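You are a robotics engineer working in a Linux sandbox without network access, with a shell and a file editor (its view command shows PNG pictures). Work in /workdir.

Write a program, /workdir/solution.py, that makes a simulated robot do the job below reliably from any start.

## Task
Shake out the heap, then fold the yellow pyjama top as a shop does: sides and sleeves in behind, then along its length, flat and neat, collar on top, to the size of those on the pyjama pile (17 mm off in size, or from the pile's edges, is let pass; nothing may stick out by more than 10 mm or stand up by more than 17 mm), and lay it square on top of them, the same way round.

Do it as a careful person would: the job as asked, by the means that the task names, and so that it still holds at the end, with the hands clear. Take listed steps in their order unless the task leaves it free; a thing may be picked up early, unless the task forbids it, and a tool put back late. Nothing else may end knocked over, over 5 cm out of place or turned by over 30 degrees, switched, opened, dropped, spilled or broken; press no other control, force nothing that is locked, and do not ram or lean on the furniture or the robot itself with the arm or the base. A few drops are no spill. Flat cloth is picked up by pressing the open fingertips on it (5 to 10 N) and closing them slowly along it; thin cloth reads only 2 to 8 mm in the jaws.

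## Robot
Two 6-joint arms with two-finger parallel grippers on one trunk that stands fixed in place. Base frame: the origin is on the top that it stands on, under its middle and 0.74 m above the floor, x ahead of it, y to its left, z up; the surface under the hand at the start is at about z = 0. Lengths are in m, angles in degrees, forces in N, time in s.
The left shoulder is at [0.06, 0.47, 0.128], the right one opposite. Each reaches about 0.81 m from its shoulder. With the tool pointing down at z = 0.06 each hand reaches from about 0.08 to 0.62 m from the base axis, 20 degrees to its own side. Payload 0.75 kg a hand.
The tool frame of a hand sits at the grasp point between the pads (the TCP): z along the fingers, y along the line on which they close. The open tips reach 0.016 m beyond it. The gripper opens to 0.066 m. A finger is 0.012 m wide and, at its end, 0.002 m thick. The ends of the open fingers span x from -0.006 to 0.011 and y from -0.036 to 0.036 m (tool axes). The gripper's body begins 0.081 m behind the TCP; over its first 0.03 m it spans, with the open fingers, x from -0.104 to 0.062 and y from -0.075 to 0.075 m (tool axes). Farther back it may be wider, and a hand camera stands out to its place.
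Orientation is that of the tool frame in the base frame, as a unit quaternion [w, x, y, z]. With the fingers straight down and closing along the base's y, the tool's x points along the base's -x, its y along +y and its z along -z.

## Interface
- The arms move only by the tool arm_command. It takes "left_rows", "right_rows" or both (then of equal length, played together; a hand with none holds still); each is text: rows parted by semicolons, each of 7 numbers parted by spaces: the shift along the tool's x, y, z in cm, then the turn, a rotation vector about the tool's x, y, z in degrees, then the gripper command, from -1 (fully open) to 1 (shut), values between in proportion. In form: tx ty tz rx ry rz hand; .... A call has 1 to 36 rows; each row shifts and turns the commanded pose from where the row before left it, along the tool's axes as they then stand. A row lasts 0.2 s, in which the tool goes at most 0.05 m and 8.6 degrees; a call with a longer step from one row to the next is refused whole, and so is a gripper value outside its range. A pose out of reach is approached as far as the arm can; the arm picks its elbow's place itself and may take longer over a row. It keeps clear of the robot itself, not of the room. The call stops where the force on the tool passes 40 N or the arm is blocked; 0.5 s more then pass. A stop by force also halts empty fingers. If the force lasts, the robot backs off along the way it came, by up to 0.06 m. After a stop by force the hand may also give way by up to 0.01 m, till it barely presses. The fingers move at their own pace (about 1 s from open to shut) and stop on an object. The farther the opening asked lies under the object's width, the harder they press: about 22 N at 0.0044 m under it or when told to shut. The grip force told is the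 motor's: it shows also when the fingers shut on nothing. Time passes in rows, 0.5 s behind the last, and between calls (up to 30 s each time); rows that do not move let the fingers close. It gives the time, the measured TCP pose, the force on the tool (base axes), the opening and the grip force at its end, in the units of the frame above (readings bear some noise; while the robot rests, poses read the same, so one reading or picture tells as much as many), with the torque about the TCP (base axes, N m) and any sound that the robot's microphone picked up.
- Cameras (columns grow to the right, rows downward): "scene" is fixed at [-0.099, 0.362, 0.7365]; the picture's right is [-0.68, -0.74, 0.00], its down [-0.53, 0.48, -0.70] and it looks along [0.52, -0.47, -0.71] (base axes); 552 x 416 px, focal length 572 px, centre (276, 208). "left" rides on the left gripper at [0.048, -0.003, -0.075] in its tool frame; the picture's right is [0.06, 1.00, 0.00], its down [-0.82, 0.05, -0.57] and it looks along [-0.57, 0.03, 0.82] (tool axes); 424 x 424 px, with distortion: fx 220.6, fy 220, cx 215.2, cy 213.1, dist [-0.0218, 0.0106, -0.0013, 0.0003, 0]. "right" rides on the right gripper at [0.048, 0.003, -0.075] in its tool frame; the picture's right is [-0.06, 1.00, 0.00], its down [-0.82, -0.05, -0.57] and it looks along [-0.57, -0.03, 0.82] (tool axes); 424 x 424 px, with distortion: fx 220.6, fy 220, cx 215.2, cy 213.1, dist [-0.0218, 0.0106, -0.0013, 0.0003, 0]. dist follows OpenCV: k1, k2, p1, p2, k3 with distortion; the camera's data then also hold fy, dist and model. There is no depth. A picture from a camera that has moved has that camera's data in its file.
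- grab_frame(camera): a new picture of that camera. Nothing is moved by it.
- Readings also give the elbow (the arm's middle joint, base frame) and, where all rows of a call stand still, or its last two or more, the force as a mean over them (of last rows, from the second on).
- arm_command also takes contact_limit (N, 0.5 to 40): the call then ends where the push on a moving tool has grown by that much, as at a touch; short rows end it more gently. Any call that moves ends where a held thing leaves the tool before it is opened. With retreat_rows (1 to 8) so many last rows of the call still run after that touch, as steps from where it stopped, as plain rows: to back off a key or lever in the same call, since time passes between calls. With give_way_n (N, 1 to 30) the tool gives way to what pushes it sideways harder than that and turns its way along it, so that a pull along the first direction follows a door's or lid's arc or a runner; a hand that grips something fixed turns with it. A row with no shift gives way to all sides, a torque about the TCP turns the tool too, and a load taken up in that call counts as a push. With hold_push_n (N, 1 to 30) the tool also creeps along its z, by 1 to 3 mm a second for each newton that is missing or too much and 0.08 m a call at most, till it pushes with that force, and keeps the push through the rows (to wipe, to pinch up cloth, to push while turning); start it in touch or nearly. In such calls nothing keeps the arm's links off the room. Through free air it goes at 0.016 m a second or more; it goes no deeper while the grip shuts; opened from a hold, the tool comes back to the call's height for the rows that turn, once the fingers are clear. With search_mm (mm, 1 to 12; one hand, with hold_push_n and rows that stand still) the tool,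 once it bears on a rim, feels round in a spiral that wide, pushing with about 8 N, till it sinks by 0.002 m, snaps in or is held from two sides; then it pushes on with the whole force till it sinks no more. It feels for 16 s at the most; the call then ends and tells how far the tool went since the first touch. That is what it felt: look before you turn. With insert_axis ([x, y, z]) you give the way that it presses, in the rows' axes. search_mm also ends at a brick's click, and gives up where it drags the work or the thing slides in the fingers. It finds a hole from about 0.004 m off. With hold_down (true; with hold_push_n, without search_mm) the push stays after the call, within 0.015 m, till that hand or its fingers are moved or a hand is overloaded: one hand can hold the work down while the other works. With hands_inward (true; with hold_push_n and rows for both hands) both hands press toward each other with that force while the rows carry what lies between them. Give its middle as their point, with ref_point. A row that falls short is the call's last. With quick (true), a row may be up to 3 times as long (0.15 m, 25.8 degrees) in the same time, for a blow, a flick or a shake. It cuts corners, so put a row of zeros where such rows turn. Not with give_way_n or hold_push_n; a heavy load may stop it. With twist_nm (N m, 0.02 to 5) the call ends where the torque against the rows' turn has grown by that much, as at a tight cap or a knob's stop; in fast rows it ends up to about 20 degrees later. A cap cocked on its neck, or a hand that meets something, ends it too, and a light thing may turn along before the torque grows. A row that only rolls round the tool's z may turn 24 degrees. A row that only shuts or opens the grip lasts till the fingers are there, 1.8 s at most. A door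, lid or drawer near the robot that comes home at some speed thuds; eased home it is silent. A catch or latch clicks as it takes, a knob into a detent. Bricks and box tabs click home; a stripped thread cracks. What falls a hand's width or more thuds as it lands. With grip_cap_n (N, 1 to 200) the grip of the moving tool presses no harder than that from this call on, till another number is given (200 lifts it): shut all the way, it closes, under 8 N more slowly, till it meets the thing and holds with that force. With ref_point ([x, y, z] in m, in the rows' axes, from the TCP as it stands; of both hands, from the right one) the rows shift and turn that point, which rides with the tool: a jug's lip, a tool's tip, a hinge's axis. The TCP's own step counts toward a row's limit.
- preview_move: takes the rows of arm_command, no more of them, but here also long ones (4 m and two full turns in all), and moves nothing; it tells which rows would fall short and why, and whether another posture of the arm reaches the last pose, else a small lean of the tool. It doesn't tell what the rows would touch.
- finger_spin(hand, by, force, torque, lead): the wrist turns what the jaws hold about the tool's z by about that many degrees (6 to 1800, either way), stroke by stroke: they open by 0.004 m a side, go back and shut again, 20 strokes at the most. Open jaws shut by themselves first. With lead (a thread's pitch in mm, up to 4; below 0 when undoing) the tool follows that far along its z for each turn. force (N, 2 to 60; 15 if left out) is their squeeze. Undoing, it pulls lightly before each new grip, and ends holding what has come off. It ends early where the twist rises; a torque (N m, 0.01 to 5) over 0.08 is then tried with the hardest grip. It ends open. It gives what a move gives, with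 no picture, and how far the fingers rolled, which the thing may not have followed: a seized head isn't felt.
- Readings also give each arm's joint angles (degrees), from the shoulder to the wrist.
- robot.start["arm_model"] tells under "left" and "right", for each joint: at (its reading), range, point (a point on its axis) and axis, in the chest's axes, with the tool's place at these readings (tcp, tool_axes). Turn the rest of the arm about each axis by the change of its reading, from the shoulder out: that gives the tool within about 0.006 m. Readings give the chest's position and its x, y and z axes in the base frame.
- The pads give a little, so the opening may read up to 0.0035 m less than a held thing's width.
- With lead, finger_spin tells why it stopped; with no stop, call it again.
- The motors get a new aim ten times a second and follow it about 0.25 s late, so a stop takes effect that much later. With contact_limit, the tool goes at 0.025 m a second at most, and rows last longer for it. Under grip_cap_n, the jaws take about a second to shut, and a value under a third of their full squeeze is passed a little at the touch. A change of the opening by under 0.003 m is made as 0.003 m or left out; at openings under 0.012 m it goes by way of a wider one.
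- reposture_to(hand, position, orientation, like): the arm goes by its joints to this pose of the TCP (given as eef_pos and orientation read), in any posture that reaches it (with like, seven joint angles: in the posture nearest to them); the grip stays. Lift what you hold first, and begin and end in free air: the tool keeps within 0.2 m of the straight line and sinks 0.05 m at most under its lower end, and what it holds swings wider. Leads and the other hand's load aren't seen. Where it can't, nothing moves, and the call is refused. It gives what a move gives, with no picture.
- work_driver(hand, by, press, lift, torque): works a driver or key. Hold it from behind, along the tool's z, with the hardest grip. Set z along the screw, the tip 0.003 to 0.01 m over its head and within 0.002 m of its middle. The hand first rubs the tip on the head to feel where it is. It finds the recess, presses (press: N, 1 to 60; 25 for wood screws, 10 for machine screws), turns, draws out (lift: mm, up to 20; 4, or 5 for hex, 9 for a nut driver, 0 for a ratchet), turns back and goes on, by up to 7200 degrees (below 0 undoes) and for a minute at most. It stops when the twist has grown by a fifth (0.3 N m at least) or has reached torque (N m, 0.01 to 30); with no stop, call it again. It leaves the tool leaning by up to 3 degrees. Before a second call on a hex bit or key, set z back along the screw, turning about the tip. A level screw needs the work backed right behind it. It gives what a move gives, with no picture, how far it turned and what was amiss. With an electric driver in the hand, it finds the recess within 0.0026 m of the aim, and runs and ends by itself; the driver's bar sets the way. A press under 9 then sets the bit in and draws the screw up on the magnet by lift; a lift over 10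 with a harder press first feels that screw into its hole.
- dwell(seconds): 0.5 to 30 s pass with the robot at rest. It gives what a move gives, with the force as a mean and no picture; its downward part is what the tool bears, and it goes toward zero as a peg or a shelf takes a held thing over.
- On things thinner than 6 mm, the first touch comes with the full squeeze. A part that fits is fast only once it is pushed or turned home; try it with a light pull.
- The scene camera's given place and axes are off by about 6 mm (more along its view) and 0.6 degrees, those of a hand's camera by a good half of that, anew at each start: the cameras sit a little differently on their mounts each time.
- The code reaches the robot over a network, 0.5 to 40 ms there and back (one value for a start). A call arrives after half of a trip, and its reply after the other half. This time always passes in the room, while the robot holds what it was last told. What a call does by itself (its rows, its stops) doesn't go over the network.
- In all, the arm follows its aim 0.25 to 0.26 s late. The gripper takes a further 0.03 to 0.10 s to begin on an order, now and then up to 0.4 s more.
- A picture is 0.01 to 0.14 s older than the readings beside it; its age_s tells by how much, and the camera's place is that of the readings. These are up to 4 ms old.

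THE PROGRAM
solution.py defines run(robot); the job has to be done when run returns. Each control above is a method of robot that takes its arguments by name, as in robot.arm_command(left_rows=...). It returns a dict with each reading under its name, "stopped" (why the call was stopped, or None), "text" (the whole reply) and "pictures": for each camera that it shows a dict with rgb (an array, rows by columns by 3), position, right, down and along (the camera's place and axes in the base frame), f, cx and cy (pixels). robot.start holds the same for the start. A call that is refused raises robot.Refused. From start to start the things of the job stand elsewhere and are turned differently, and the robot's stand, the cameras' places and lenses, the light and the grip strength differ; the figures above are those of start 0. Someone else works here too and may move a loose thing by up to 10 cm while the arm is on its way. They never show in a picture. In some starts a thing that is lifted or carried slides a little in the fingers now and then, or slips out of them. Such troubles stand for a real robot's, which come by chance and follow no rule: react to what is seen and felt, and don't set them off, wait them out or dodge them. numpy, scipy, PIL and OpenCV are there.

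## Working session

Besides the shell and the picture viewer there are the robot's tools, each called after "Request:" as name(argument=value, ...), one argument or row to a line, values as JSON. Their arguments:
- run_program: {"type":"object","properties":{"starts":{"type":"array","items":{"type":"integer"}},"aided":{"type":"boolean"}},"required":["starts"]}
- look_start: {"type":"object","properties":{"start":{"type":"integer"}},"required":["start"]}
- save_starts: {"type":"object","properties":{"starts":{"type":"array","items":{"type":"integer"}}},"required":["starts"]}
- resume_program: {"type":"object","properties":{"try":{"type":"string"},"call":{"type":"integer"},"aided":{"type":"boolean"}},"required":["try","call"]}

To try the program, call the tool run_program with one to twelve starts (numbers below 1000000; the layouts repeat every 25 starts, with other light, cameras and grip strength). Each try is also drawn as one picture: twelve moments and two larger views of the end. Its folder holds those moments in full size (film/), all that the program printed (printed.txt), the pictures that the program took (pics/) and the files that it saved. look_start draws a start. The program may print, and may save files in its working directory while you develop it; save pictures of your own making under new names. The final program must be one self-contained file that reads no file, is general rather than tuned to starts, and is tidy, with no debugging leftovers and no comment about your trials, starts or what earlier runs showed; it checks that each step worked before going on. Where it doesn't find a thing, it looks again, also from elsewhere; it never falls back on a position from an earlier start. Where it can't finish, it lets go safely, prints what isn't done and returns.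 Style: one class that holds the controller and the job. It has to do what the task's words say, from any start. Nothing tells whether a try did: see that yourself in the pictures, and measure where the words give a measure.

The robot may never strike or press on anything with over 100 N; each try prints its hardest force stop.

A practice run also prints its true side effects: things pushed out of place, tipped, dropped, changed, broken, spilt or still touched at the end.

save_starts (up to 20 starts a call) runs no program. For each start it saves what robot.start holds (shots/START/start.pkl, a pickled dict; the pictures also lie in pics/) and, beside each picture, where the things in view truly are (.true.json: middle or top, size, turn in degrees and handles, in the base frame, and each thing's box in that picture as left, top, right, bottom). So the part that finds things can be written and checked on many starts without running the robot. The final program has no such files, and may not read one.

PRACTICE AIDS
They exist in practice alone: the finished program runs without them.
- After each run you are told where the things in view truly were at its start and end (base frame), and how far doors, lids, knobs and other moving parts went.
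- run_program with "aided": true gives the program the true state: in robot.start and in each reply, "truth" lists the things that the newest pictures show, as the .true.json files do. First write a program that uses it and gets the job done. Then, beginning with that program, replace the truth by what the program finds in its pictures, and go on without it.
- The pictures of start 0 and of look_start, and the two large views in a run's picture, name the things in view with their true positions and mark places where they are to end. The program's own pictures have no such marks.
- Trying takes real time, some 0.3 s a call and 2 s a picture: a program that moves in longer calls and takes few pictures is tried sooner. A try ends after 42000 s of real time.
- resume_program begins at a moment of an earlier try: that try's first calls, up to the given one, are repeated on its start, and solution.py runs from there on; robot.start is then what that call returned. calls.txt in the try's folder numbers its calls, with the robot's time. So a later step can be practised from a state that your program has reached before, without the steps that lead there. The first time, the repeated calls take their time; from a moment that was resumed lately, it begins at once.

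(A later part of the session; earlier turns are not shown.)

```bash
cd /workdir; cat /tmp/rec.py; cat dev/mv.py; python3 dev/pf.py 028 all all
```

```text
exec(open('/workdir/dev/mv.py').read().split("if __name__")[0])
ims=[]
for s in sys.argv[2].split(','):
    fs=files(sys.argv[1],['tangle','top'],[s]); k=[i for i,f in enumerate(fs) if 'tangle' in f]
    if not k: print(s,'none'); continue
    fs=[f for f in fs[k[0]:] if 'top' in f][:int(sys.argv[3])]
    row=[mos(f,(0.02,0.68,-0.26,0.4),up=0.8) for f in fs]
    ims+=row+[np.zeros_like(row[0])]*(int(sys.argv[3])-len(row))
vw.sheet(ims,int(sys.argv[3]),'/workdir/pics/v.png')
"""mv.py run tags [starts] [cols] [up]: mosaics of surveys"""
exec(open('/workdir/dev/tl.py').read())
def load_keep(f):
    d=vw.load(f)
    for p in d['pics']: place(p,d['errors'])
    return d
def mos(f,box=(0.04,0.64,-0.28,0.36),up=1.4,h=0.004,mark=True):
    h={"laid":0.06,"final":0.06,"pile":0.04,"pack":0.02,"strip":0.012}.get(os.path.basename(f)[5:-4],h)
    d=load_keep(f); im=mosaic([p for p in d['pics'] if p['camera']!='scene'],h,up,box,power=5); t=d['truth']
    im=vw.grid(im,*box,CELL/up,0.1)
    if t and mark:
        for p,c in zip(t['own_corners']+[t['neck']],[(255,0,0),(255,0,255),(0,0,255),(0,255,255),(0,255,0)]): cv2.circle(im,px(p,box,up),3,c,1)
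    cv2.putText(im,f.split('/')[-2].split('start')[1]+' '+os.path.basename(f)[:-4]+(' z%.3f'%t['top_z'] if t else ''),(40,14),0,0.5,(255,255,255),1)
    return im
def files(run,tags,starts=None):
    ds=sorted(glob.glob(f'/workdir/runs/{run}_start*'),key=lambda d:int(d.split('start')[1]))
    return [f for d in ds if not starts or d.split('start')[1] in starts for f in sorted(glob.glob(d+'/k*.pkl')) if os.path.basename(f)[5:-4] in tags]
if __name__=='__main__':
    a=sys.argv; starts=a[3].split(',') if len(a)>3 and a[3]!='all' else None
    box=eval(a[6]) if len(a)>6 else (0.04,0.64,-0.28,0.36)
    vw.sheet([mos(f,box,up=float(a[5]) if len(a)>5 else 1.4) for f in files(a[1],a[2].split(','),starts)],int(a[4]) if len(a)>4 else 4,'/workdir/pics/v.png')
100 021 max -32  19  -3  -1 size -13  -4 | fold -15   8 | left -13  -7 | right -20  -4 | moon 0.0033 z  42 est   2   0  -2  -2 teal   3 -157   2  -2
100 023 max -10  10  -3  -2 size   0  -5 | fold  -1   3 | left -11  -6 | right  -8  -5 | moon 0.0031 z  35 est   3   0  -2  -2 teal   3 -175   2  -2
102 019 max -14   0  -1   9 size -14   8 | fold  -5  -2 | left -13  -6 | right  -7   6 | moon 0.0029 z  37 est   4   0  -2  -3 teal   1 -177   1  -2
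102 021 max -15   0  -1   9 size -14   9 | fold -15  -1 | left -11  -6 | right  -8   6 | moon 0.0030 z  32 est   4   0  -2  -3 teal   1 -174 -15  -2
102 022 max -15   0   0   9 size -15   9 | fold  -7  -1 | left -10  -5 | right  -8   6 | moon 0.0030 z  32 est   4   0  -2  -3 teal   1 -174 -15  -2
102 024 max -10  -2   0   9 size -12  10 | fold  -6  -3 | left -10  -5 | right -10   5 | moon 0.0029 z  33 est   5   0  -2  -3 teal   1 -173 -16  -1
103 020 max -42   9 -14  20 size -34   6 | fold -53   5 | left -34 -21 | right  -9  15 | moon 0.0028 z  40 est  -9 -10   0  -3 teal  10 -24   6  -5
103 022 max -19  10   2  19 size  -9  21 | fold -44   2 | left -32 -11 | right  -5  17 | moon 0.0027 z  35 est  -3  -7   0  -3 teal   3 -179   1  -2
103 023 max -21   9   2  19 size -11  21 | fold -44   2 | left -32 -12 | right  -5  17 | moon 0.0027 z  35 est  -3  -7   0  -3 teal   3 -179   1  -2
103 025 max -15   8   3  19 size  -7  22 | fold -40   0 | left -30 -13 | right  -7  17 | moon 0.0026 z  34 est  -3  -7   0  -3 teal   3 -204 -13 -96
103 026 max -15   8   3  19 size  -7  22 | fold -42   0 | left -30 -12 | right  -7  17 | moon 0.0026 z  34 est  -3  -7   0  -3 teal   3 -204 -13 -96
103 028 max -16   6   2  19 size -10  20 | fold -35  -2 | left -29 -12 | right  -4  18 | moon 0.0025 z  34 est  -3  -7   0  -3 teal   3 -206 -13 -88
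104 020 max -22   8  -4  -3 size -14  -7 | fold -10   1 | left -18  -7 | right -36  -8 | moon 0.0030 z  43 est  -6   4  -3  -2 teal  -2 -150   0 -98
104 022 max -18   9   4  -4 size -10  -1 | fold -12   1 | left  -7  -4 | right -39  -9 | moon 0.0028 z  36 est  -6   4  -3  -2 teal  -2 -169   0 -99
105 020 max  15 -18  15  23 size  -4  38 | fold -38 -25 | left  -3  11 | right  12  19 | moon 0.0019 z  41 est   2   2   4   1 teal -204  -3 -15 -13
105 022 max   0 -12  19  23 size -12  41 | fold -29 -16 | left   2  14 | right  12  20 | moon 0.0022 z  36 est   3   2   4   1 teal -213  -1 -15 -33
105 023 max   0 -11  19  23 size -11  42 | fold -38 -17 | left   2  13 | right  12  19 | moon 0.0023 z  36 est   3   2   4   1 teal -212  -1 -15 -33
105 024 max   2 -11  18  21 size  -9  39 | fold -38 -16 | left   3  13 | right   9  18 | moon 0.0022 z  35 est   3   3   4   1 teal -213  -2 -14 -35
105 025 max   2 -11  18  21 size  -9  39 | fold -38 -16 | left   3  13 | right   9  18 | moon 0.0023 z  35 est   3   3   4   1 teal -213  -2 -15 -44
105 026 max   1  -9  20  21 size  -8  40 | fold -37 -15 | left   4  15 | right  10  18 | moon 0.0023 z  34 est   2   3   4   1 teal -215  -1 -15 -44
107 021 max -27  15  -7   4 size -13  -3 | fold   0  11 | left -38 -13 | right -26   0 | moon 0.0031 z  53 est  -4   0  -1  -3 teal   1 -156   1  -2
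107 023 max -11   9  -1   5 size  -2   4 | fold  -1   6 | left -19  -7 | right -19   0 | moon 0.0028 z  39 est  -3   0  -1  -3 teal   1 -176   1 -48
108 024 max -34  22   0  -4 size -12  -4 | fold   7  19 | left -15  -4 | right -32  -6 | moon 0.0028 z  40 est  -6   1  -1  -3 teal   5 -168   0  -3
108 026 max -20  16   1   1 size  -4   2 | fold  -1  13 | left  -6  -1 | right -23  -2 | moon 0.0026 z  30 est  -4   1  -1  -3 teal  -1 -171 -41  -3
111 019 max -25   7  23 -12 size -18  11 | fold  -2   3 | left  14  22 | right -35 -26 | moon 0.0026 z  45 est  -1   0   2   1 teal  -1 -62   1  -5
111 021 max -15   8  19 -11 size  -7   9 | fold  -9   7 | left   9  16 | right -16 -15 | moon 0.0029 z  35 est   0  -1   2   1 teal   1 -115 -65  -5
111 022 max -16   8  18 -11 size  -8   8 | fold  -1   7 | left   9  15 | right -16 -15 | moon 0.0029 z  35 est   0  -1   2   1 teal  -1 -113 -68  -5
111 024 max  -3   6  18  -4 size   3  15 | fold  -3   1 | left   8  16 | right -15 -12 | moon 0.0027 z  33 est   0  -1   2   1 teal  -1 -204 -109 -27
111 025 max  -3   5  19  -4 size   2  15 | fold  -3   1 | left   8  17 | right -15 -12 | moon 0.0027 z  33 est   0  -1   2   1 teal   1 -204 -107 -21
111 027 max  -4   6  20  -4 size   2  15 | fold  -5   1 | left   7  17 | right -18 -12 | moon 0.0027 z  32 est   0   0   2   1 teal  -1 -198 -103 -20
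111 062 max   5  -7   1  12 size  -2  12 | fold -16 -11 | left -12  -9 | right  -3   9 | moon 0.0023 z  44 est  -1  -1   1   0 teal   3 -168   2 -113
114 020 max -46  10  -5   0 size -36  -5 | fold  -3   8 | left -38 -10 | right -26  -3 | moon 0.0031 z  44 est  -4  -3  -3  -3 teal   1 -148   0  -3
114 022 max -26   5  -3   1 size -21  -2 | fold  -3   4 | left -24  -8 | right  -6   0 | moon 0.0024 z  38 est  -4  -3  -3  -3 teal   1 -168   0  -3
114 023 max -26   5  -3   1 size -21  -2 | fold  -4   4 | left -24  -8 | right  -6   0 | moon 0.0025 z  38 est  -4  -3  -3  -3 teal   1 -164   0  -3
114 025 max -31   5  -3   1 size -26  -2 | fold -10   1 | left -20  -7 | right  -8  -1 | moon 0.0024 z  37 est  -5  -3  -3  -3 teal   1 -174   0  -3
114 026 max -31   5  -3   1 size -26  -2 | fold -10   1 | left -18  -7 | right  -8  -1 | moon 0.0024 z  37 est  -5  -3  -3  -3 teal   1 -174   0  -3
114 028 max -21   1  -5   1 size -20  -4 | fold -12  -3 | left -16  -7 | right  -8  -1 | moon 0.0022 z  38 est  -5  -3  -3  -3 teal   1 -178  -1  -3
115 019 max -15  12  -5  12 size  -4   7 | fold   5  10 | left -26 -11 | right -28  10 | moon 0.0028 z  40 est -13  -4  -3  -3 teal  13 -172   6  -6
115 021 max -17  12   1  12 size  -5  13 | fold   5  10 | left -20  -6 | right -19   9 | moon 0.0029 z  35 est  -3   1  -3  -3 teal   5 -166   3  -3
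115 022 max -19  13   1  12 size  -7  13 | fold   5  10 | left -20  -6 | right -19   9 | moon 0.0030 z  35 est  -1   1  -3  -3 teal   3 -164   3  -3
115 024 max -20  11   7  13 size  -9  20 | fold   4   8 | left -18  -6 | right -22  10 | moon 0.0029 z  37 est   0   1  -3  -3 teal   1 -163 -15  -2
115 025 max -20  10   7  13 size -10  20 | fold   0   8 | left -18  -5 | right -21  10 | moon 0.0029 z  37 est   0   1  -3  -3 teal   3 -164 -15  -2
115 027 max -16   6   8  13 size -10  21 | fold  -2   4 | left -18  -5 | right -23  10 | moon 0.0026 z  37 est   0   1  -3  -3 teal   3 -163 -36  -4
120 022 max  -8   0 -12  12 size  -8   0 | fold -27  -1 | left -28 -20 | right  -6   6 | moon 0.0027 z  47 est -10  -7  -4  -3 teal  12 -157   4 -119
120 023 max -10   1 -11  12 size  -8   1 | fold -20   1 | left -27 -15 | right  -6   7 | moon 0.0029 z  37 est  -2  -6  -4  -3 teal   3 -158   4 -120
123 024 max -31  19  -2  -8 size -12  -9 | fold   3  15 | left -11  -4 | right -35 -10 | moon 0.0027 z  42 est  -8   0  -4  -4 teal   2 -152 -104  -2
123 026 max -27  17  -1  -7 size  -9  -9 | fold  12  14 | left  -8  -4 | right -28  -9 | moon 0.0026 z  32 est  -8   0  -4  -4 teal   1 -157 -106  -2
123 027 max -27  18  -2  -7 size  -9  -9 | fold  12  14 | left  -8  -4 | right -28  -9 | moon 0.0026 z  32 est  -8   0  -4  -4 teal   1 -157 -105  -2
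123 029 max -32  21  -1  -7 size -11  -8 | fold   4  18 | left -15  -2 | right -35 -11 | moon 0.0025 z  31 est  -9   0  -4  -4 teal   1 -127 -105  -1
123 030 max -30  21  -1  -7 size  -9  -8 | fold   3  19 | left -15  -2 | right -35 -11 | moon 0.0025 z  31 est  -9   0  -4  -4 teal   5 -127 -106  -1
123 032 max -28  16   0  -6 size -12  -6 | fold  14  15 | left -13  -3 | right -23 -11 | moon 0.0024 z  33 est  -7   0  -4  -4 teal  -1 -125 -107  -1
```

```bash
cd /workdir; sed -i 's/up=0.8/up=0.62/' /tmp/rec.py; python3 /tmp/rec.py 028 100,102,104,105,115,111 9; cp pics/v.png pics/v1.png;  for s in 100 102 104 105 115 111; do echo "== $s"; sed -n '/ATTEMPT 2/,$p' runs/028_start$s/log.txt | grep -h "PINCH.*left\|SEE_TOP\|PRINT" | sed 's/^\[[^]]*\] //; s/SEE_TOP None/-/; s/SEE_TOP.*heading.: \([-0-9]*\).*fit.: \([0-9.]*\).*length.: \([0-9.]*\).*face_up.: \(.\).*curled.: \(.*\)}/[h\1 f\2 l\3 \4 \5]/; s/PINCH \([a-z_]*\) left.*/\1/' | paste -sd' ' | cut -c1-700; done
```

```text
== 100
- shake_open - shake_open - shake_open - shake_open - shake_open - shake_open - shake_open - shake_open - shake_open - shake_open - shake_open - shake_open - shake_open - shake_open PRINT failed the top does not come to lie flat PRINT 100 real 9164
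== 102
- shake_open - shake_open [h-85 f0.975 l0.405 F [1, -1]] shake_open - shake_open [h-80 f0.839 l0.413 F [1, -1]] shake_open - shake_open - shake_open - shake_open - shake_open - shake_open - shake_open - shake_open - shake_open - shake_open PRINT failed the top does not come to lie flat PRINT 102 real 9281
== 104
- shake_open - shake_open - shake_open - shake_open - shake_open - shake_open - shake_open - shake_open - shake_open - shake_open - shake_open - shake_open [h-86 f0.886 l0.309 T [1, -1]] lay_by_hem - shake_open PRINT failed the top does not come to lie flat PRINT 104 real 9482
== 105
- shake_open - shake_open - shake_open - shake_open - shake_open - shake_open - shake_open - shake_open - shake_open - shake_open - shake_open - shake_open - shake_open [h-173 f0.99 l0.356 F [1]] lay_by_hem PRINT failed the top does not come to lie flat PRINT 105 real 9362
== 115
- shake_open - shake_open [h-79 f0.996 l0.433 T [1, -1]] shake_open [h-97 f0.951 l0.434 F [-1]] shake_open - shake_open - shake_open - shake_open - shake_open [h-72 f0.981 l0.428 T [1, -1]] shake_open - shake_open [h-81 f0.874 l0.423 T [1, -1]] shake_open - shake_open - shake_open - shake_open PRINT failed the top does not come to lie flat PRINT 115 real 9478
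== 111
- shake_open - shake_open [h179 f0.993 l0.334 T [1, -1]] lay_across [h93 f0.991 l0.286 F [1, -1]] lay_by_hem [h177 f0.996 l0.443 F [1, -1]] [h176 f0.992 l0.424 F []] fold_point fold_point fold_length lay_on_pile draw_out PRINT BUG cap PRINT 111 real 9516
```

View /workdir/pics/v1.png

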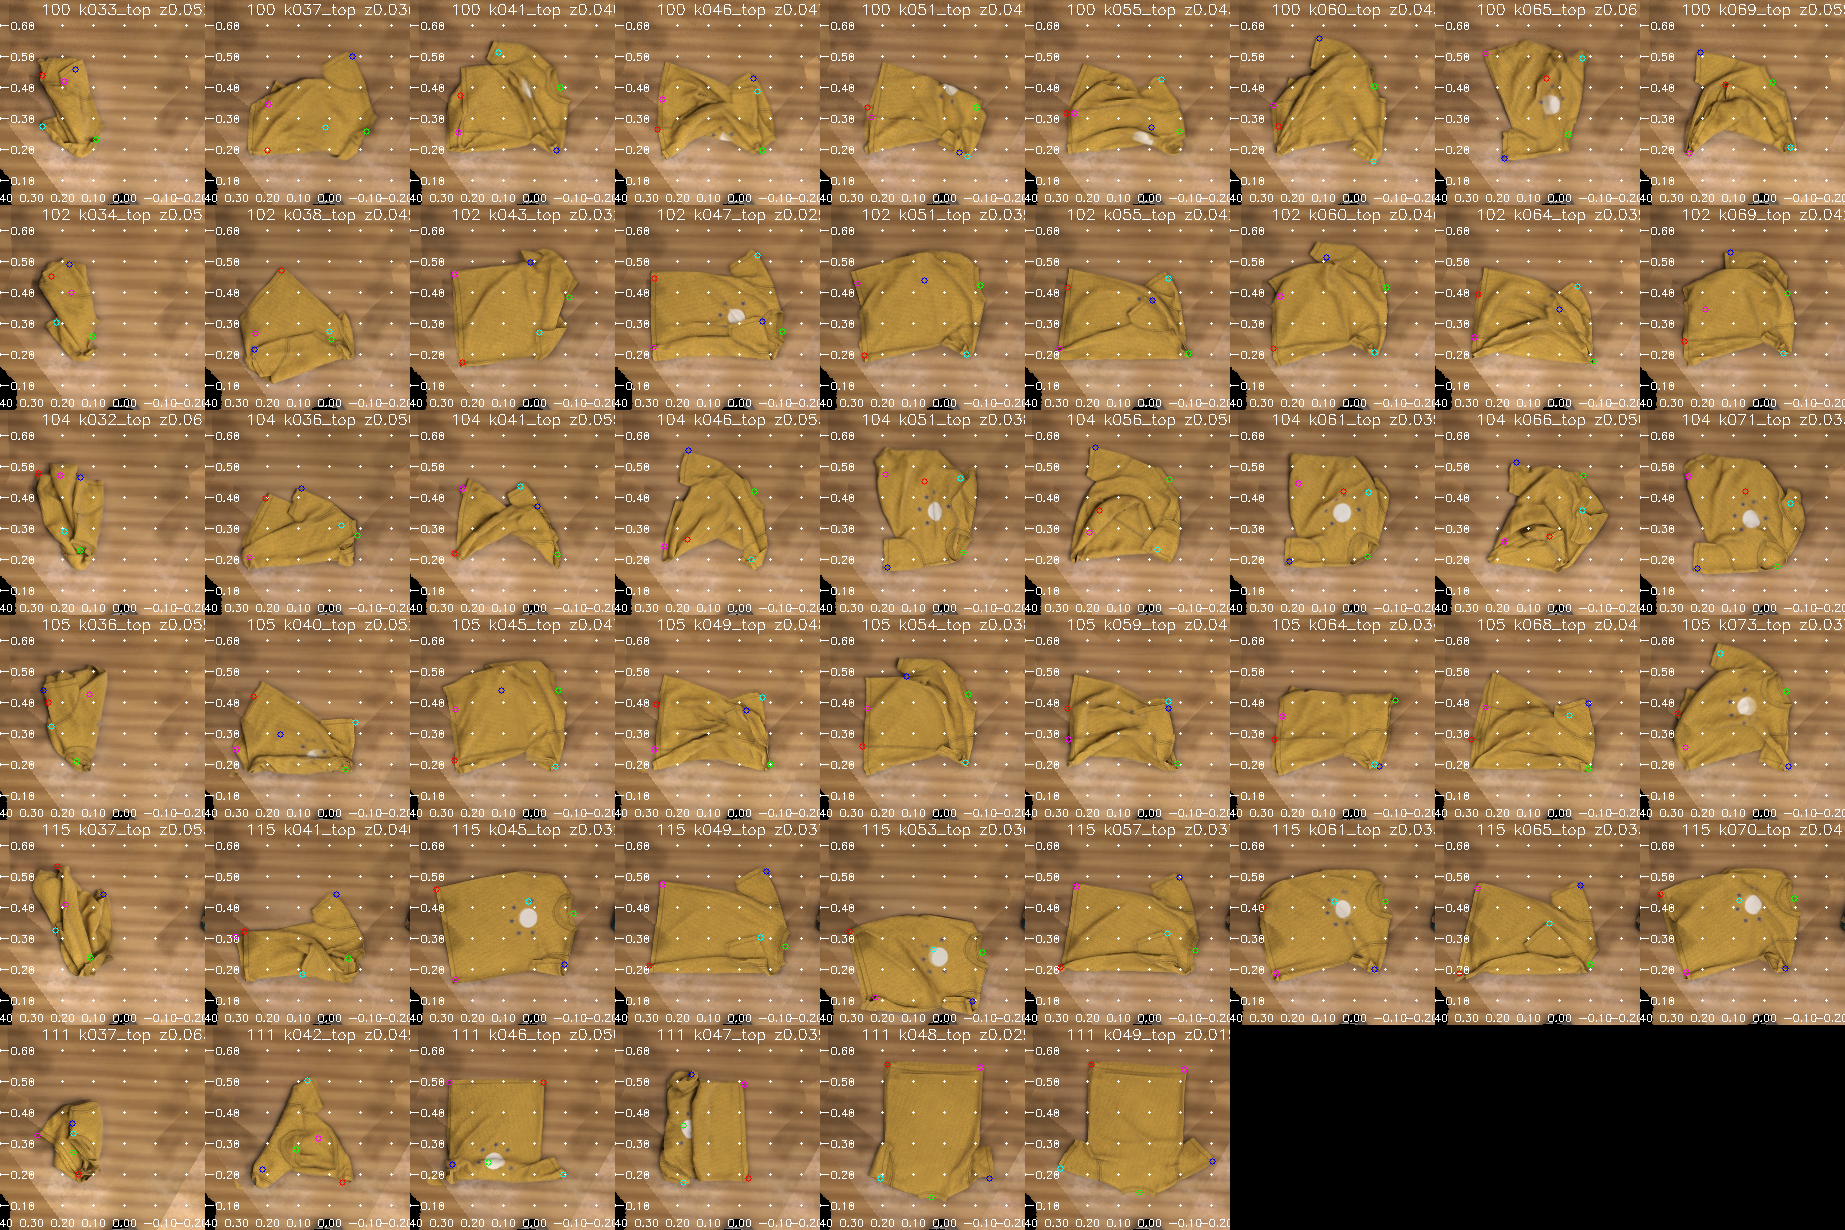

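```bash
cd /workdir; cat dev/pk.py; python3 dev/pk.py 028 all
```

```text
"""pk.py run starts: last pack view before the lay, in its own frame (mirrored as it will lie), beside the first laid view"""
exec(open("/workdir/dev/pv.py").read().split("a=sys.argv; ims=[]; box=(-0.15")[0])
a=sys.argv; ims=[]; box=(-0.15,0.15,-0.13,0.13)
for dd in sorted(glob.glob(f'/workdir/runs/{a[1]}_start*'),key=lambda d:int(d.split('start')[1])):
    s=dd.split('start')[1]
    if a[2]!='all' and s not in a[2].split(','): continue
    fs=files(a[1],['pack','laid'],[s]); k=[i for i,f in enumerate(fs) if 'laid' in f]
    if not k: continue
    d=load_keep(fs[k[0]-1]); e=square_end(cloth_in(d['pics'],0.014)['patch'],0.18,0.17,180); c=spot(e,0.1145,0); h=e['heading']
    m=mosaic(framed(d,c,h),0.02,2,box,power=5)[:300,:260].copy(); t=d['truth']
    L=lambda P:(np.array(P)[...,:2]-c[:2])@np.stack([along(h),along(h+90)],1)[:2]
    for P in t['own_corners'][:2]: u,v=L(P); cv2.circle(m,(int(130-1000*v),int(150-1000*u)),3,(0,0,255),1)
    m=m[:,::-1].copy()
    d=load_keep(fs[k[0]]); c,h=d['piles'][True]; h+=90; t=d['truth']
    n=mosaic(framed(d,c,h),0.062,2,box,power=5)[:300,:260].copy()
    for P in t['own_corners'][:2]: u,v=L(P); cv2.circle(n,(int(130-1000*v),int(150-1000*u)),3,(0,0,255),1)
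    for q in (m,n): cv2.rectangle(q,(130-95,150-115),(130+95,150+115),(255,255,255),1)
    cv2.putText(m,s,(4,14),0,0.5,(255,255,255),1); ims+=[m,n]
vw.sheet(ims,6,'/workdir/pics/v.png')
```

View /workdir/pics/v.png

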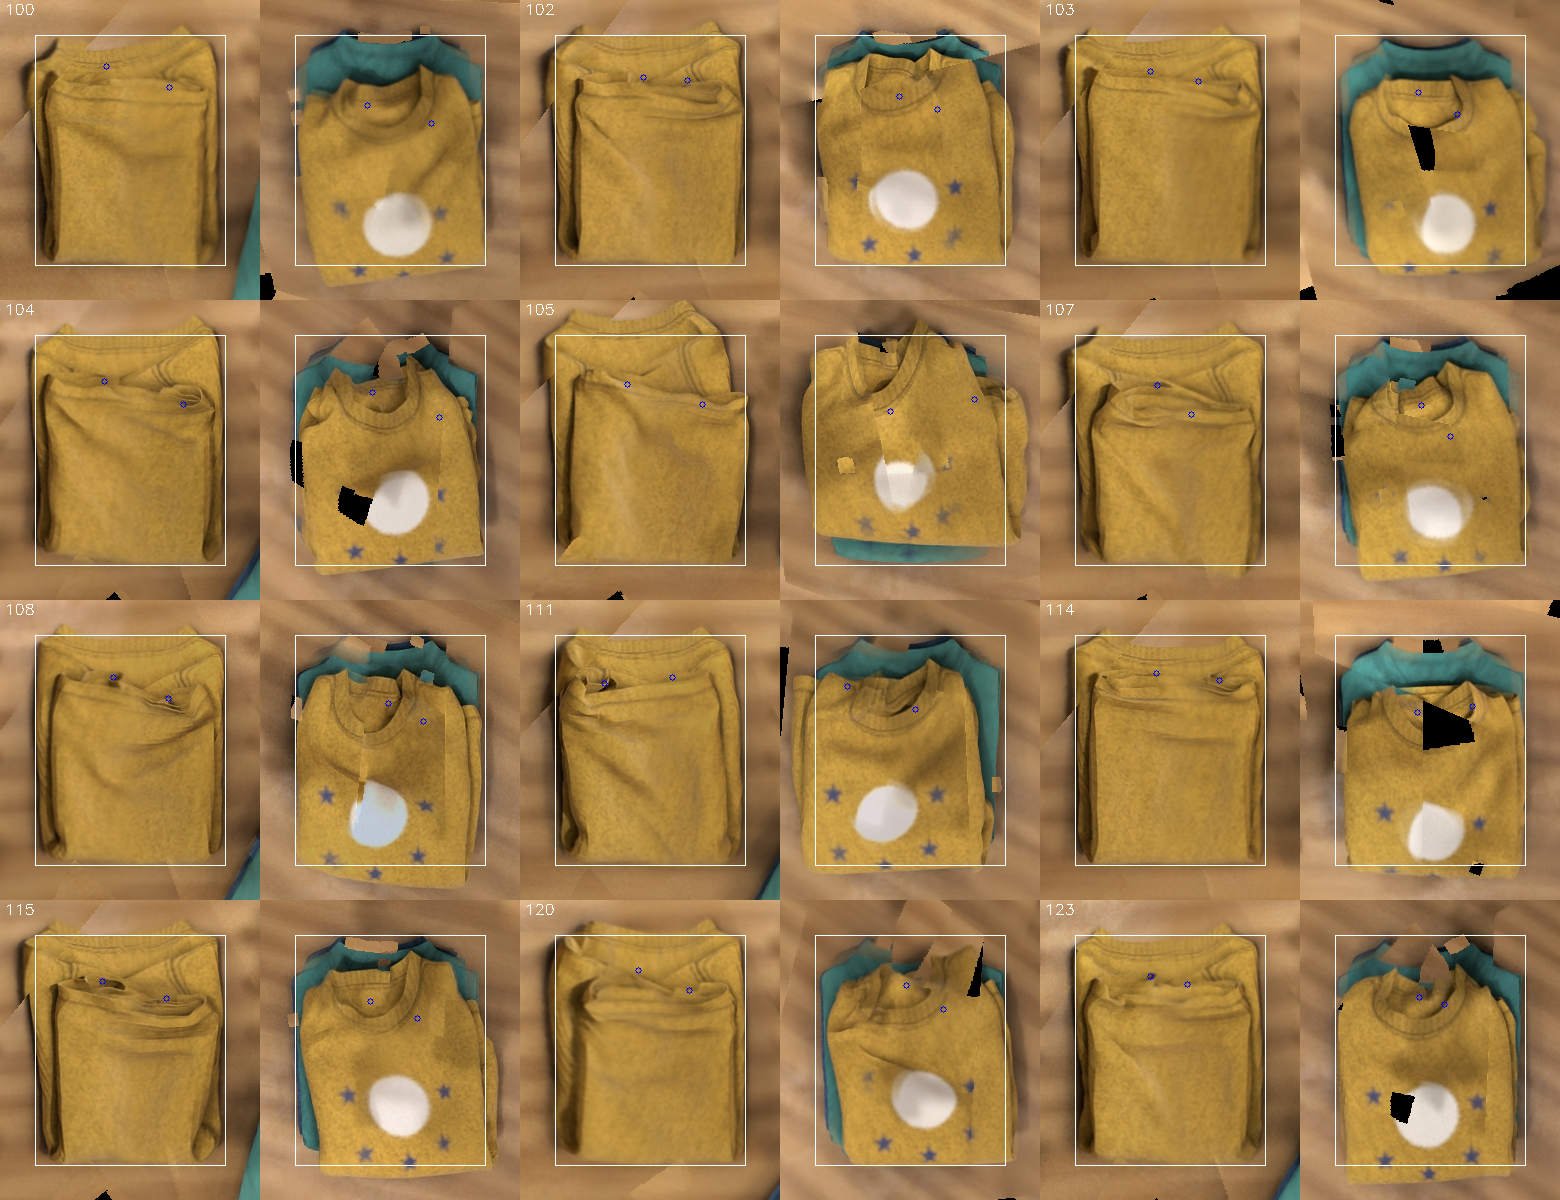

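```bash
cd /workdir; cat dev/rw.py; python3 dev/rw.py 028 102,103,115,105 0
```

```text
"""rw.py run starts which: the single overhead pictures of the k-th laid keep, rectified in the pile's true frame"""
exec(open("/workdir/dev/pv.py").read().split("a=sys.argv; ims=[]; box=(-0.15")[0])
a=sys.argv; ims=[]; box=(-0.16,0.16,-0.14,0.14)
for s in a[2].split(','):
    f=files(a[1],['laid'],[s])[int(a[3])]; d=load_keep(f)
    if d['piles']: c,h=d['piles'][True]; h+=90
    else: c,h=d['pile']['middle'],d['pile']['heading']
    for p in framed(d,c,h):
        X,Y=np.meshgrid(np.arange(box[1],box[0],-.001),np.arange(box[3],box[2],-.001),indexing='ij')
        m=cv2.remap(p['rgb'],project(p,np.stack([X,Y,np.full(X.shape,0.058)],-1))[0],None,cv2.INTER_CUBIC)
        cv2.rectangle(m,(140-95,160-115),(140+95,160+115),(255,255,255),1); cv2.circle(m,(int(140-1000*p['place'][1]),int(160-1000*p['place'][0])),4,(255,0,0),2)
        cv2.putText(m,s,(4,14),0,0.5,(255,255,255),1); ims.append(m)
vw.sheet(ims,int(a[4]) if len(a)>4 else 4,'/workdir/pics/v.png')
```

View /workdir/pics/v.png

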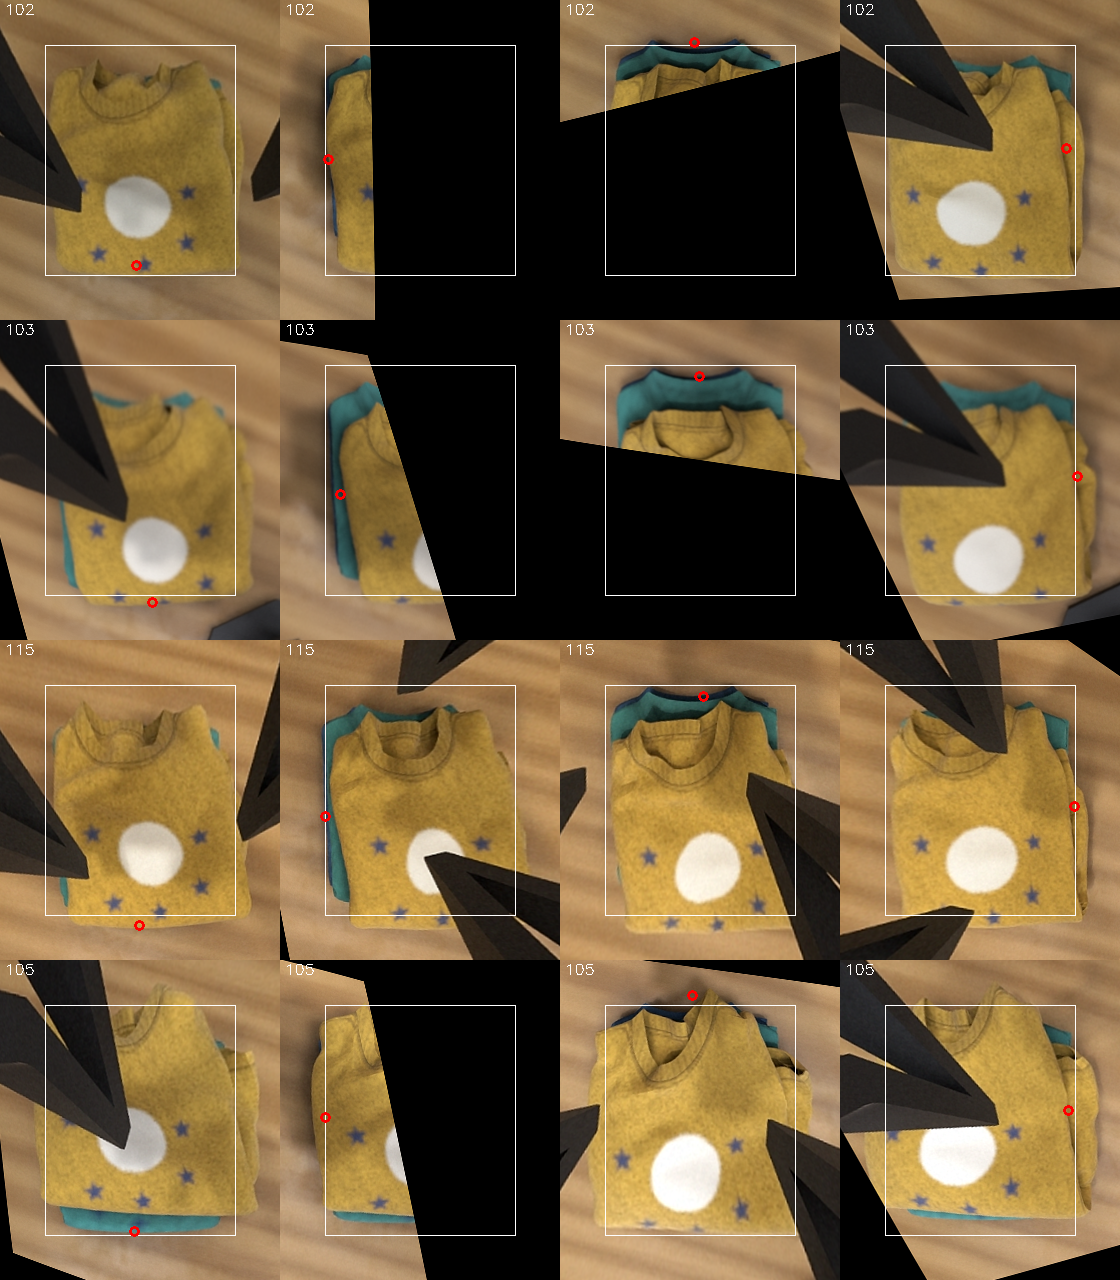

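```bash
cd /workdir; cat dev/st.py; python3 dev/st.py 028 all; for s in 102 103 100; do echo == $s; grep -B6 -A8 -m1 "PINCH fold_length left" runs/028_start$s/log.txt | cut -c1-250 | grep -v "SQUARE\|KEEP"; done
```

```text
"""strips in their own frame"""
exec(open("/workdir/dev/hm.py").read().rsplit("if __name__",1)[0])
def framed(d,c,h):
    R=turn(UP,-h); out=[]
    for p in d['pics']:
        q=dict(p); q['place']=R@(p['place']-vec(*c[:2],0)); q['view']=R@p['view']; out.append(q)
    return out
a=sys.argv; ims=[]
for dd in sorted(glob.glob(f'/workdir/runs/{a[1]}_start*'),key=lambda d:int(d.split('start')[1])):
    s=dd.split('start')[1]
    if a[2]!='all' and s not in a[2].split(','): continue
    fs=files(a[1],['strip'],[s])
    if not fs: continue
    st=load_keep(fs[0]); e=square_end(cloth_in(st['pics'],0.009)['patch'],0.18,0.3,180)
    if not e: continue
    m=mosaic(framed(st,spot(e,0.22,0),e['heading']),0.012,2,(-0.25,0.25,-0.125,0.125),power=5)[:500,:250].copy()
    cv2.rectangle(m,(125-95,0),(125+95,499),(255,255,255),1); cv2.putText(m,s+(' z%.3f'%st['truth']['top_z'] if st['truth'] else ''),(34,14),0,0.5,(255,255,255),1); ims.append(m)
    print(s,[round(1000*(breadth(e['local'],1,u)+breadth(e['local'],-1,u))) for u in np.arange(0.02,0.4,0.04)],round(e['length'],3))
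vw.sheet(ims,6,'/workdir/pics/v.png')
100 [177, 169, 160, 161, 160, 157, 154, 162, 168, 172] 0.438
102 [154, 160, 164, 166, 168, 168, 166, 170, 170, 170] 0.433
103 [166, 166, 164, 166, 158, 162, 160, 166, 172, 174] 0.436
104 [174, 178, 174, 170, 170, 168, 164, 168, 172, 172] 0.438
105 [195, 173, 173, 172, 169, 165, 163, 166, 178, 170] 0.449
107 [160, 164, 166, 162, 160, 162, 158, 166, 170, 178] 0.427
108 [156, 156, 158, 164, 164, 166, 166, 168, 172, 170] 0.434
111 [153, 163, 165, 167, 167, 169, 167, 173, 171, 165] 0.443
114 [168, 166, 162, 164, 166, 166, 166, 168, 170, 172] 0.436
115 [166, 164, 160, 162, 160, 158, 162, 168, 176, 178] 0.431
120 [160, 164, 162, 166, 166, 166, 164, 170, 172, 174] 0.437
123 [164, 162, 158, 164, 168, 164, 160, 164, 171, 168] 0.434
== 102
[295.8 2045 #235] STRAIGHT True
[300.2 2048 #236]    17  l [0.552 0.111 0.117] e[ -2.   0. -10.] F[-7.6, 4.3, -2.6] g0.04 r [ 0.555 -0.008  0.115] e[ -3.  -2. -11.] F[-7.4, -5.1, -2.0] g0.04 
[300.2 2049 #238] BARED 0.0
[301.7 2054 #239]    3  l [0.553 0.112 0.026] e[-1.  1. -6.] F[-1.5, 1.0, 1.1] g0.04 r [ 0.558 -0.007  0.025] e[-0. -2. -6.] F[1.2, 0.3, 1.3] g0.04 
[302.8 2064 #240]    3  l [0.554 0.112 0.003] e[-1.  1. -3.] F[1.2, -0.4, 3.4] g0.0402 
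[310.7 2188 #241]    13 {'hold_push_n': 7.0, 'insert_axis': [-0.4216, -0.0698, 0.9041]} l [0.537 0.111 0.003] e[ 2.  1. -2.] F[4.5, -1.7, 7.8] g0.0062 
[310.7 2188 #241] PINCH fold_length left 0.0062
[311.9 2205 #242]    3  r [ 0.558 -0.006  0.007] e[ 0. -1.  0.] F[0.9, 0.3, 4.2] g0.0402 
[319.8 2337 #243]    13 {'hold_push_n': 7.0, 'insert_axis': [0.5722, -0.0698, 0.8172]} r [0.543 0.    0.008] e[ 4. -1.  2.] F[5.0, 3.6, 8.1] g0.0057 
[319.8 2337 #243] PINCH fold_length right 0.0057
[323.6 2388 #244]    16  l [0.216 0.104 0.027] e[0. 1. 5.] F[0.0, 0.5, 2.4] g0.0051 r [ 0.22  -0.017  0.028] e[ 2. -1.  6.] F[1.0, 0.9, 2.1] g0.0054 
[330.1 2478 #245]    6  l [0.205 0.107 0.131] e[ -1.   3. -11.] F[0.5, -0.5, -1.6] g0.0302 r [ 0.209 -0.019  0.126] e[  1.  -3. -15.] F[-0.3, 0.5, -2.9] g0.0302 
[335.1 2484 #246]    18  l [0.163 0.33  0.291] e[3. 1. 5.] F[2.5, -1.1, 2.3] g0.0659 r [ 0.17  -0.078  0.166] e[  1.  -2. -11.] F[0.2, 0.0, -2.0] g0.0659 
[337.8 2487 #251]    3  l [0.167 0.316 0.277] e[ 1.  2. -2.] F[1.8, 1.2, 2.5] g0.0659 r [ 0.213 -0.072  0.166] e[ -1.   1. -13.] F[1.8, 4.9, 0.5] g0.0659 
[339.8 2490 #254]    6  l [0.257 0.167 0.174] e[-2.  5. -5.] F[-1.2, 2.6, -0.9] g0.0659 r [ 0.256 -0.076  0.173] e[-3. -2. -6.] F[-2.5, -3.7, -1.7] g0.0659 
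== 103
[303.7 2192 #250] STRAIGHT True
[307.9 2194 #251]    16  l [0.548 0.131 0.119] e[-1.  3. -7.] F[-6.8, 4.4, -2.1] g0.0396 r [ 0.55  -0.001  0.114] e[ -3.  -2. -12.] F[-6.4, -4.2, -1.2] g0.04 
[307.9 2196 #253] BARED 0.0
[309.2 2198 #254]    3  l [0.548 0.131 0.028] e[-1.  2. -3.] F[2.0, -0.1, 1.4] g0.0396 r [ 0.553 -0.002  0.026] e[-1. -3. -5.] F[2.0, 0.9, 0.4] g0.04 
[310.3 2212 #255]    3  l [0.549 0.131 0.007] e[0. 2. 1.] F[0.9, 1.1, 14.7] g0.0392 
[313.6 2258 #256]    13 {'hold_push_n': 7.0, 'insert_axis': [-0.2582, -0.0698, 0.9636]} l [0.531 0.129 0.008] e[2. 1. 3.] F[8.6, -3.6, 9.0] g0.0038 
[313.6 2258 #256] PINCH fold_length left 0.0038
[314.8 2274 #257]    3  r [0.554 0.001 0.011] e[ 1. -0.  5.] F[0.4, -1.4, 13.2] g0.0398 
[322.7 2390 #258]    13 {'hold_push_n': 7.0, 'insert_axis': [0.5722, -0.0698, 0.8172]} r [0.538 0.006 0.013] e[ 3. -2.  7.] F[5.9, 2.3, 8.9] g0.006 
[322.7 2390 #258] PINCH fold_length right 0.006
[326.5 2447 #259]    16  l [0.206 0.122 0.033] e[ 1.  0. 11.] F[0.7, -1.6, 1.4] g0.0036 r [ 0.211 -0.01   0.028] e[ 0. -1.  6.] F[0.4, 0.9, 2.6] g0.0036 
[333.0 2536 #260]    6  l [0.194 0.123 0.136] e[-2.  1. -6.] F[-0.8, 0.6, -3.0] g0.0296 r [ 0.197 -0.012  0.125] e[ -3.  -3. -17.] F[-0.1, 0.4, -1.2] g0.0304 
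[337.6 2539 #261]    18  l [0.161 0.328 0.294] e[2. 0. 9.] F[2.1, -1.5, 2.1] g0.0656 r [ 0.165 -0.069  0.166] e[  1.  -2. -12.] F[0.3, -0.8, -2.5] g0.0656 
[340.3 2542 #266]    3  l [0.167 0.316 0.276] e[ 1.  2. -2.] F[1.1, -0.8, 1.6] g0.0656 r [ 0.207 -0.062  0.165] e[ -1.   1. -14.] F[1.2, 4.1, 0.5] g0.0656 
[342.1 2544 #269]    6  l [0.253 0.174 0.179] e[-0.  3. -0.] F[0.6, 0.6, 1.3] g0.0656 r [ 0.252 -0.067  0.172] e[-2. -2. -7.] F[-2.0, -3.7, -2.2] g0.0656 
== 100
[320.0 2208 #267] STRAIGHT True
[324.1 2211 #268]    16  l [0.55  0.11  0.118] e[-4.  1. -8.] F[-7.8, 3.3, -1.6] g0.0395 r [ 0.544 -0.019  0.115] e[ -3.  -1. -11.] F[-7.0, -5.0, -1.0] g0.0398 
[324.1 2212 #270] BARED 0.0
[325.4 2215 #271]    3  l [0.552 0.112 0.027] e[-2.  3. -4.] F[-1.0, 1.7, 1.6] g0.0395 r [ 0.546 -0.019  0.027] e[-1. -1. -4.] F[1.7, 0.3, 2.5] g0.0398 
[326.6 2231 #272]    3  l [0.554 0.111 0.008] e[-0.  2.  2.] F[0.8, 3.8, 13.2] g0.039 
[334.5 2354 #273]    13 {'hold_push_n': 7.0, 'insert_axis': [-0.4216, -0.0698, 0.9041]} l [0.536 0.112 0.009] e[2. 2. 4.] F[7.1, -2.7, 8.3] g0.0075 
[334.5 2354 #273] PINCH fold_length left 0.0075
[335.6 2372 #274]    3  r [ 0.547 -0.017  0.013] e[-1.  0.  7.] F[-1.1, -2.5, 9.6] g0.0395 
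[343.6 2502 #275]    13 {'hold_push_n': 7.0, 'insert_axis': [0.6412, -0.0698, 0.7642]} r [ 0.53  -0.017  0.014] e[ 3. -1.  9.] F[3.2, 2.2, 8.1] g0.0052 
[343.6 2502 #275] PINCH fold_length right 0.0052
[347.3 2558 #276]    16  l [0.199 0.131 0.033] e[ 0.  0. 11.] F[0.9, -1.3, 2.4] g0.0034 r [0.194 0.004 0.027] e[ 2. -1.  5.] F[1.2, 0.1, 1.5] g0.0047 
[353.9 2660 #277]    6  l [0.187 0.134 0.137] e[-2.  2. -5.] F[-0.2, -0.6, -2.2] g0.0304 r [0.182 0.001 0.123] e[ -0.  -3. -18.] F[0.7, -0.6, -2.6] g0.0296 
[358.0 2663 #278]    18  l [0.163 0.326 0.291] e[3. 0. 8.] F[1.6, -0.7, 1.7] g0.066 r [ 0.165 -0.06   0.162] e[  1.  -1. -16.] F[0.2, 1.2, -3.6] g0.0658 
[360.7 2666 #283]    3  l [0.164 0.32  0.279] e[-0.  1. -2.] F[1.2, -1.5, 1.9] g0.066 r [ 0.208 -0.054  0.164] e[ -1.   1. -15.] F[1.5, 4.6, 1.3] g0.0658 
[362.7 2668 #286]    6  l [0.254 0.181 0.181] e[0. 1. 2.] F[0.3, -0.3, 2.5] g0.066 r [ 0.251 -0.058  0.174] e[-3. -2. -5.] F[-2.8, -2.9, -2.0] g0.0658 
```

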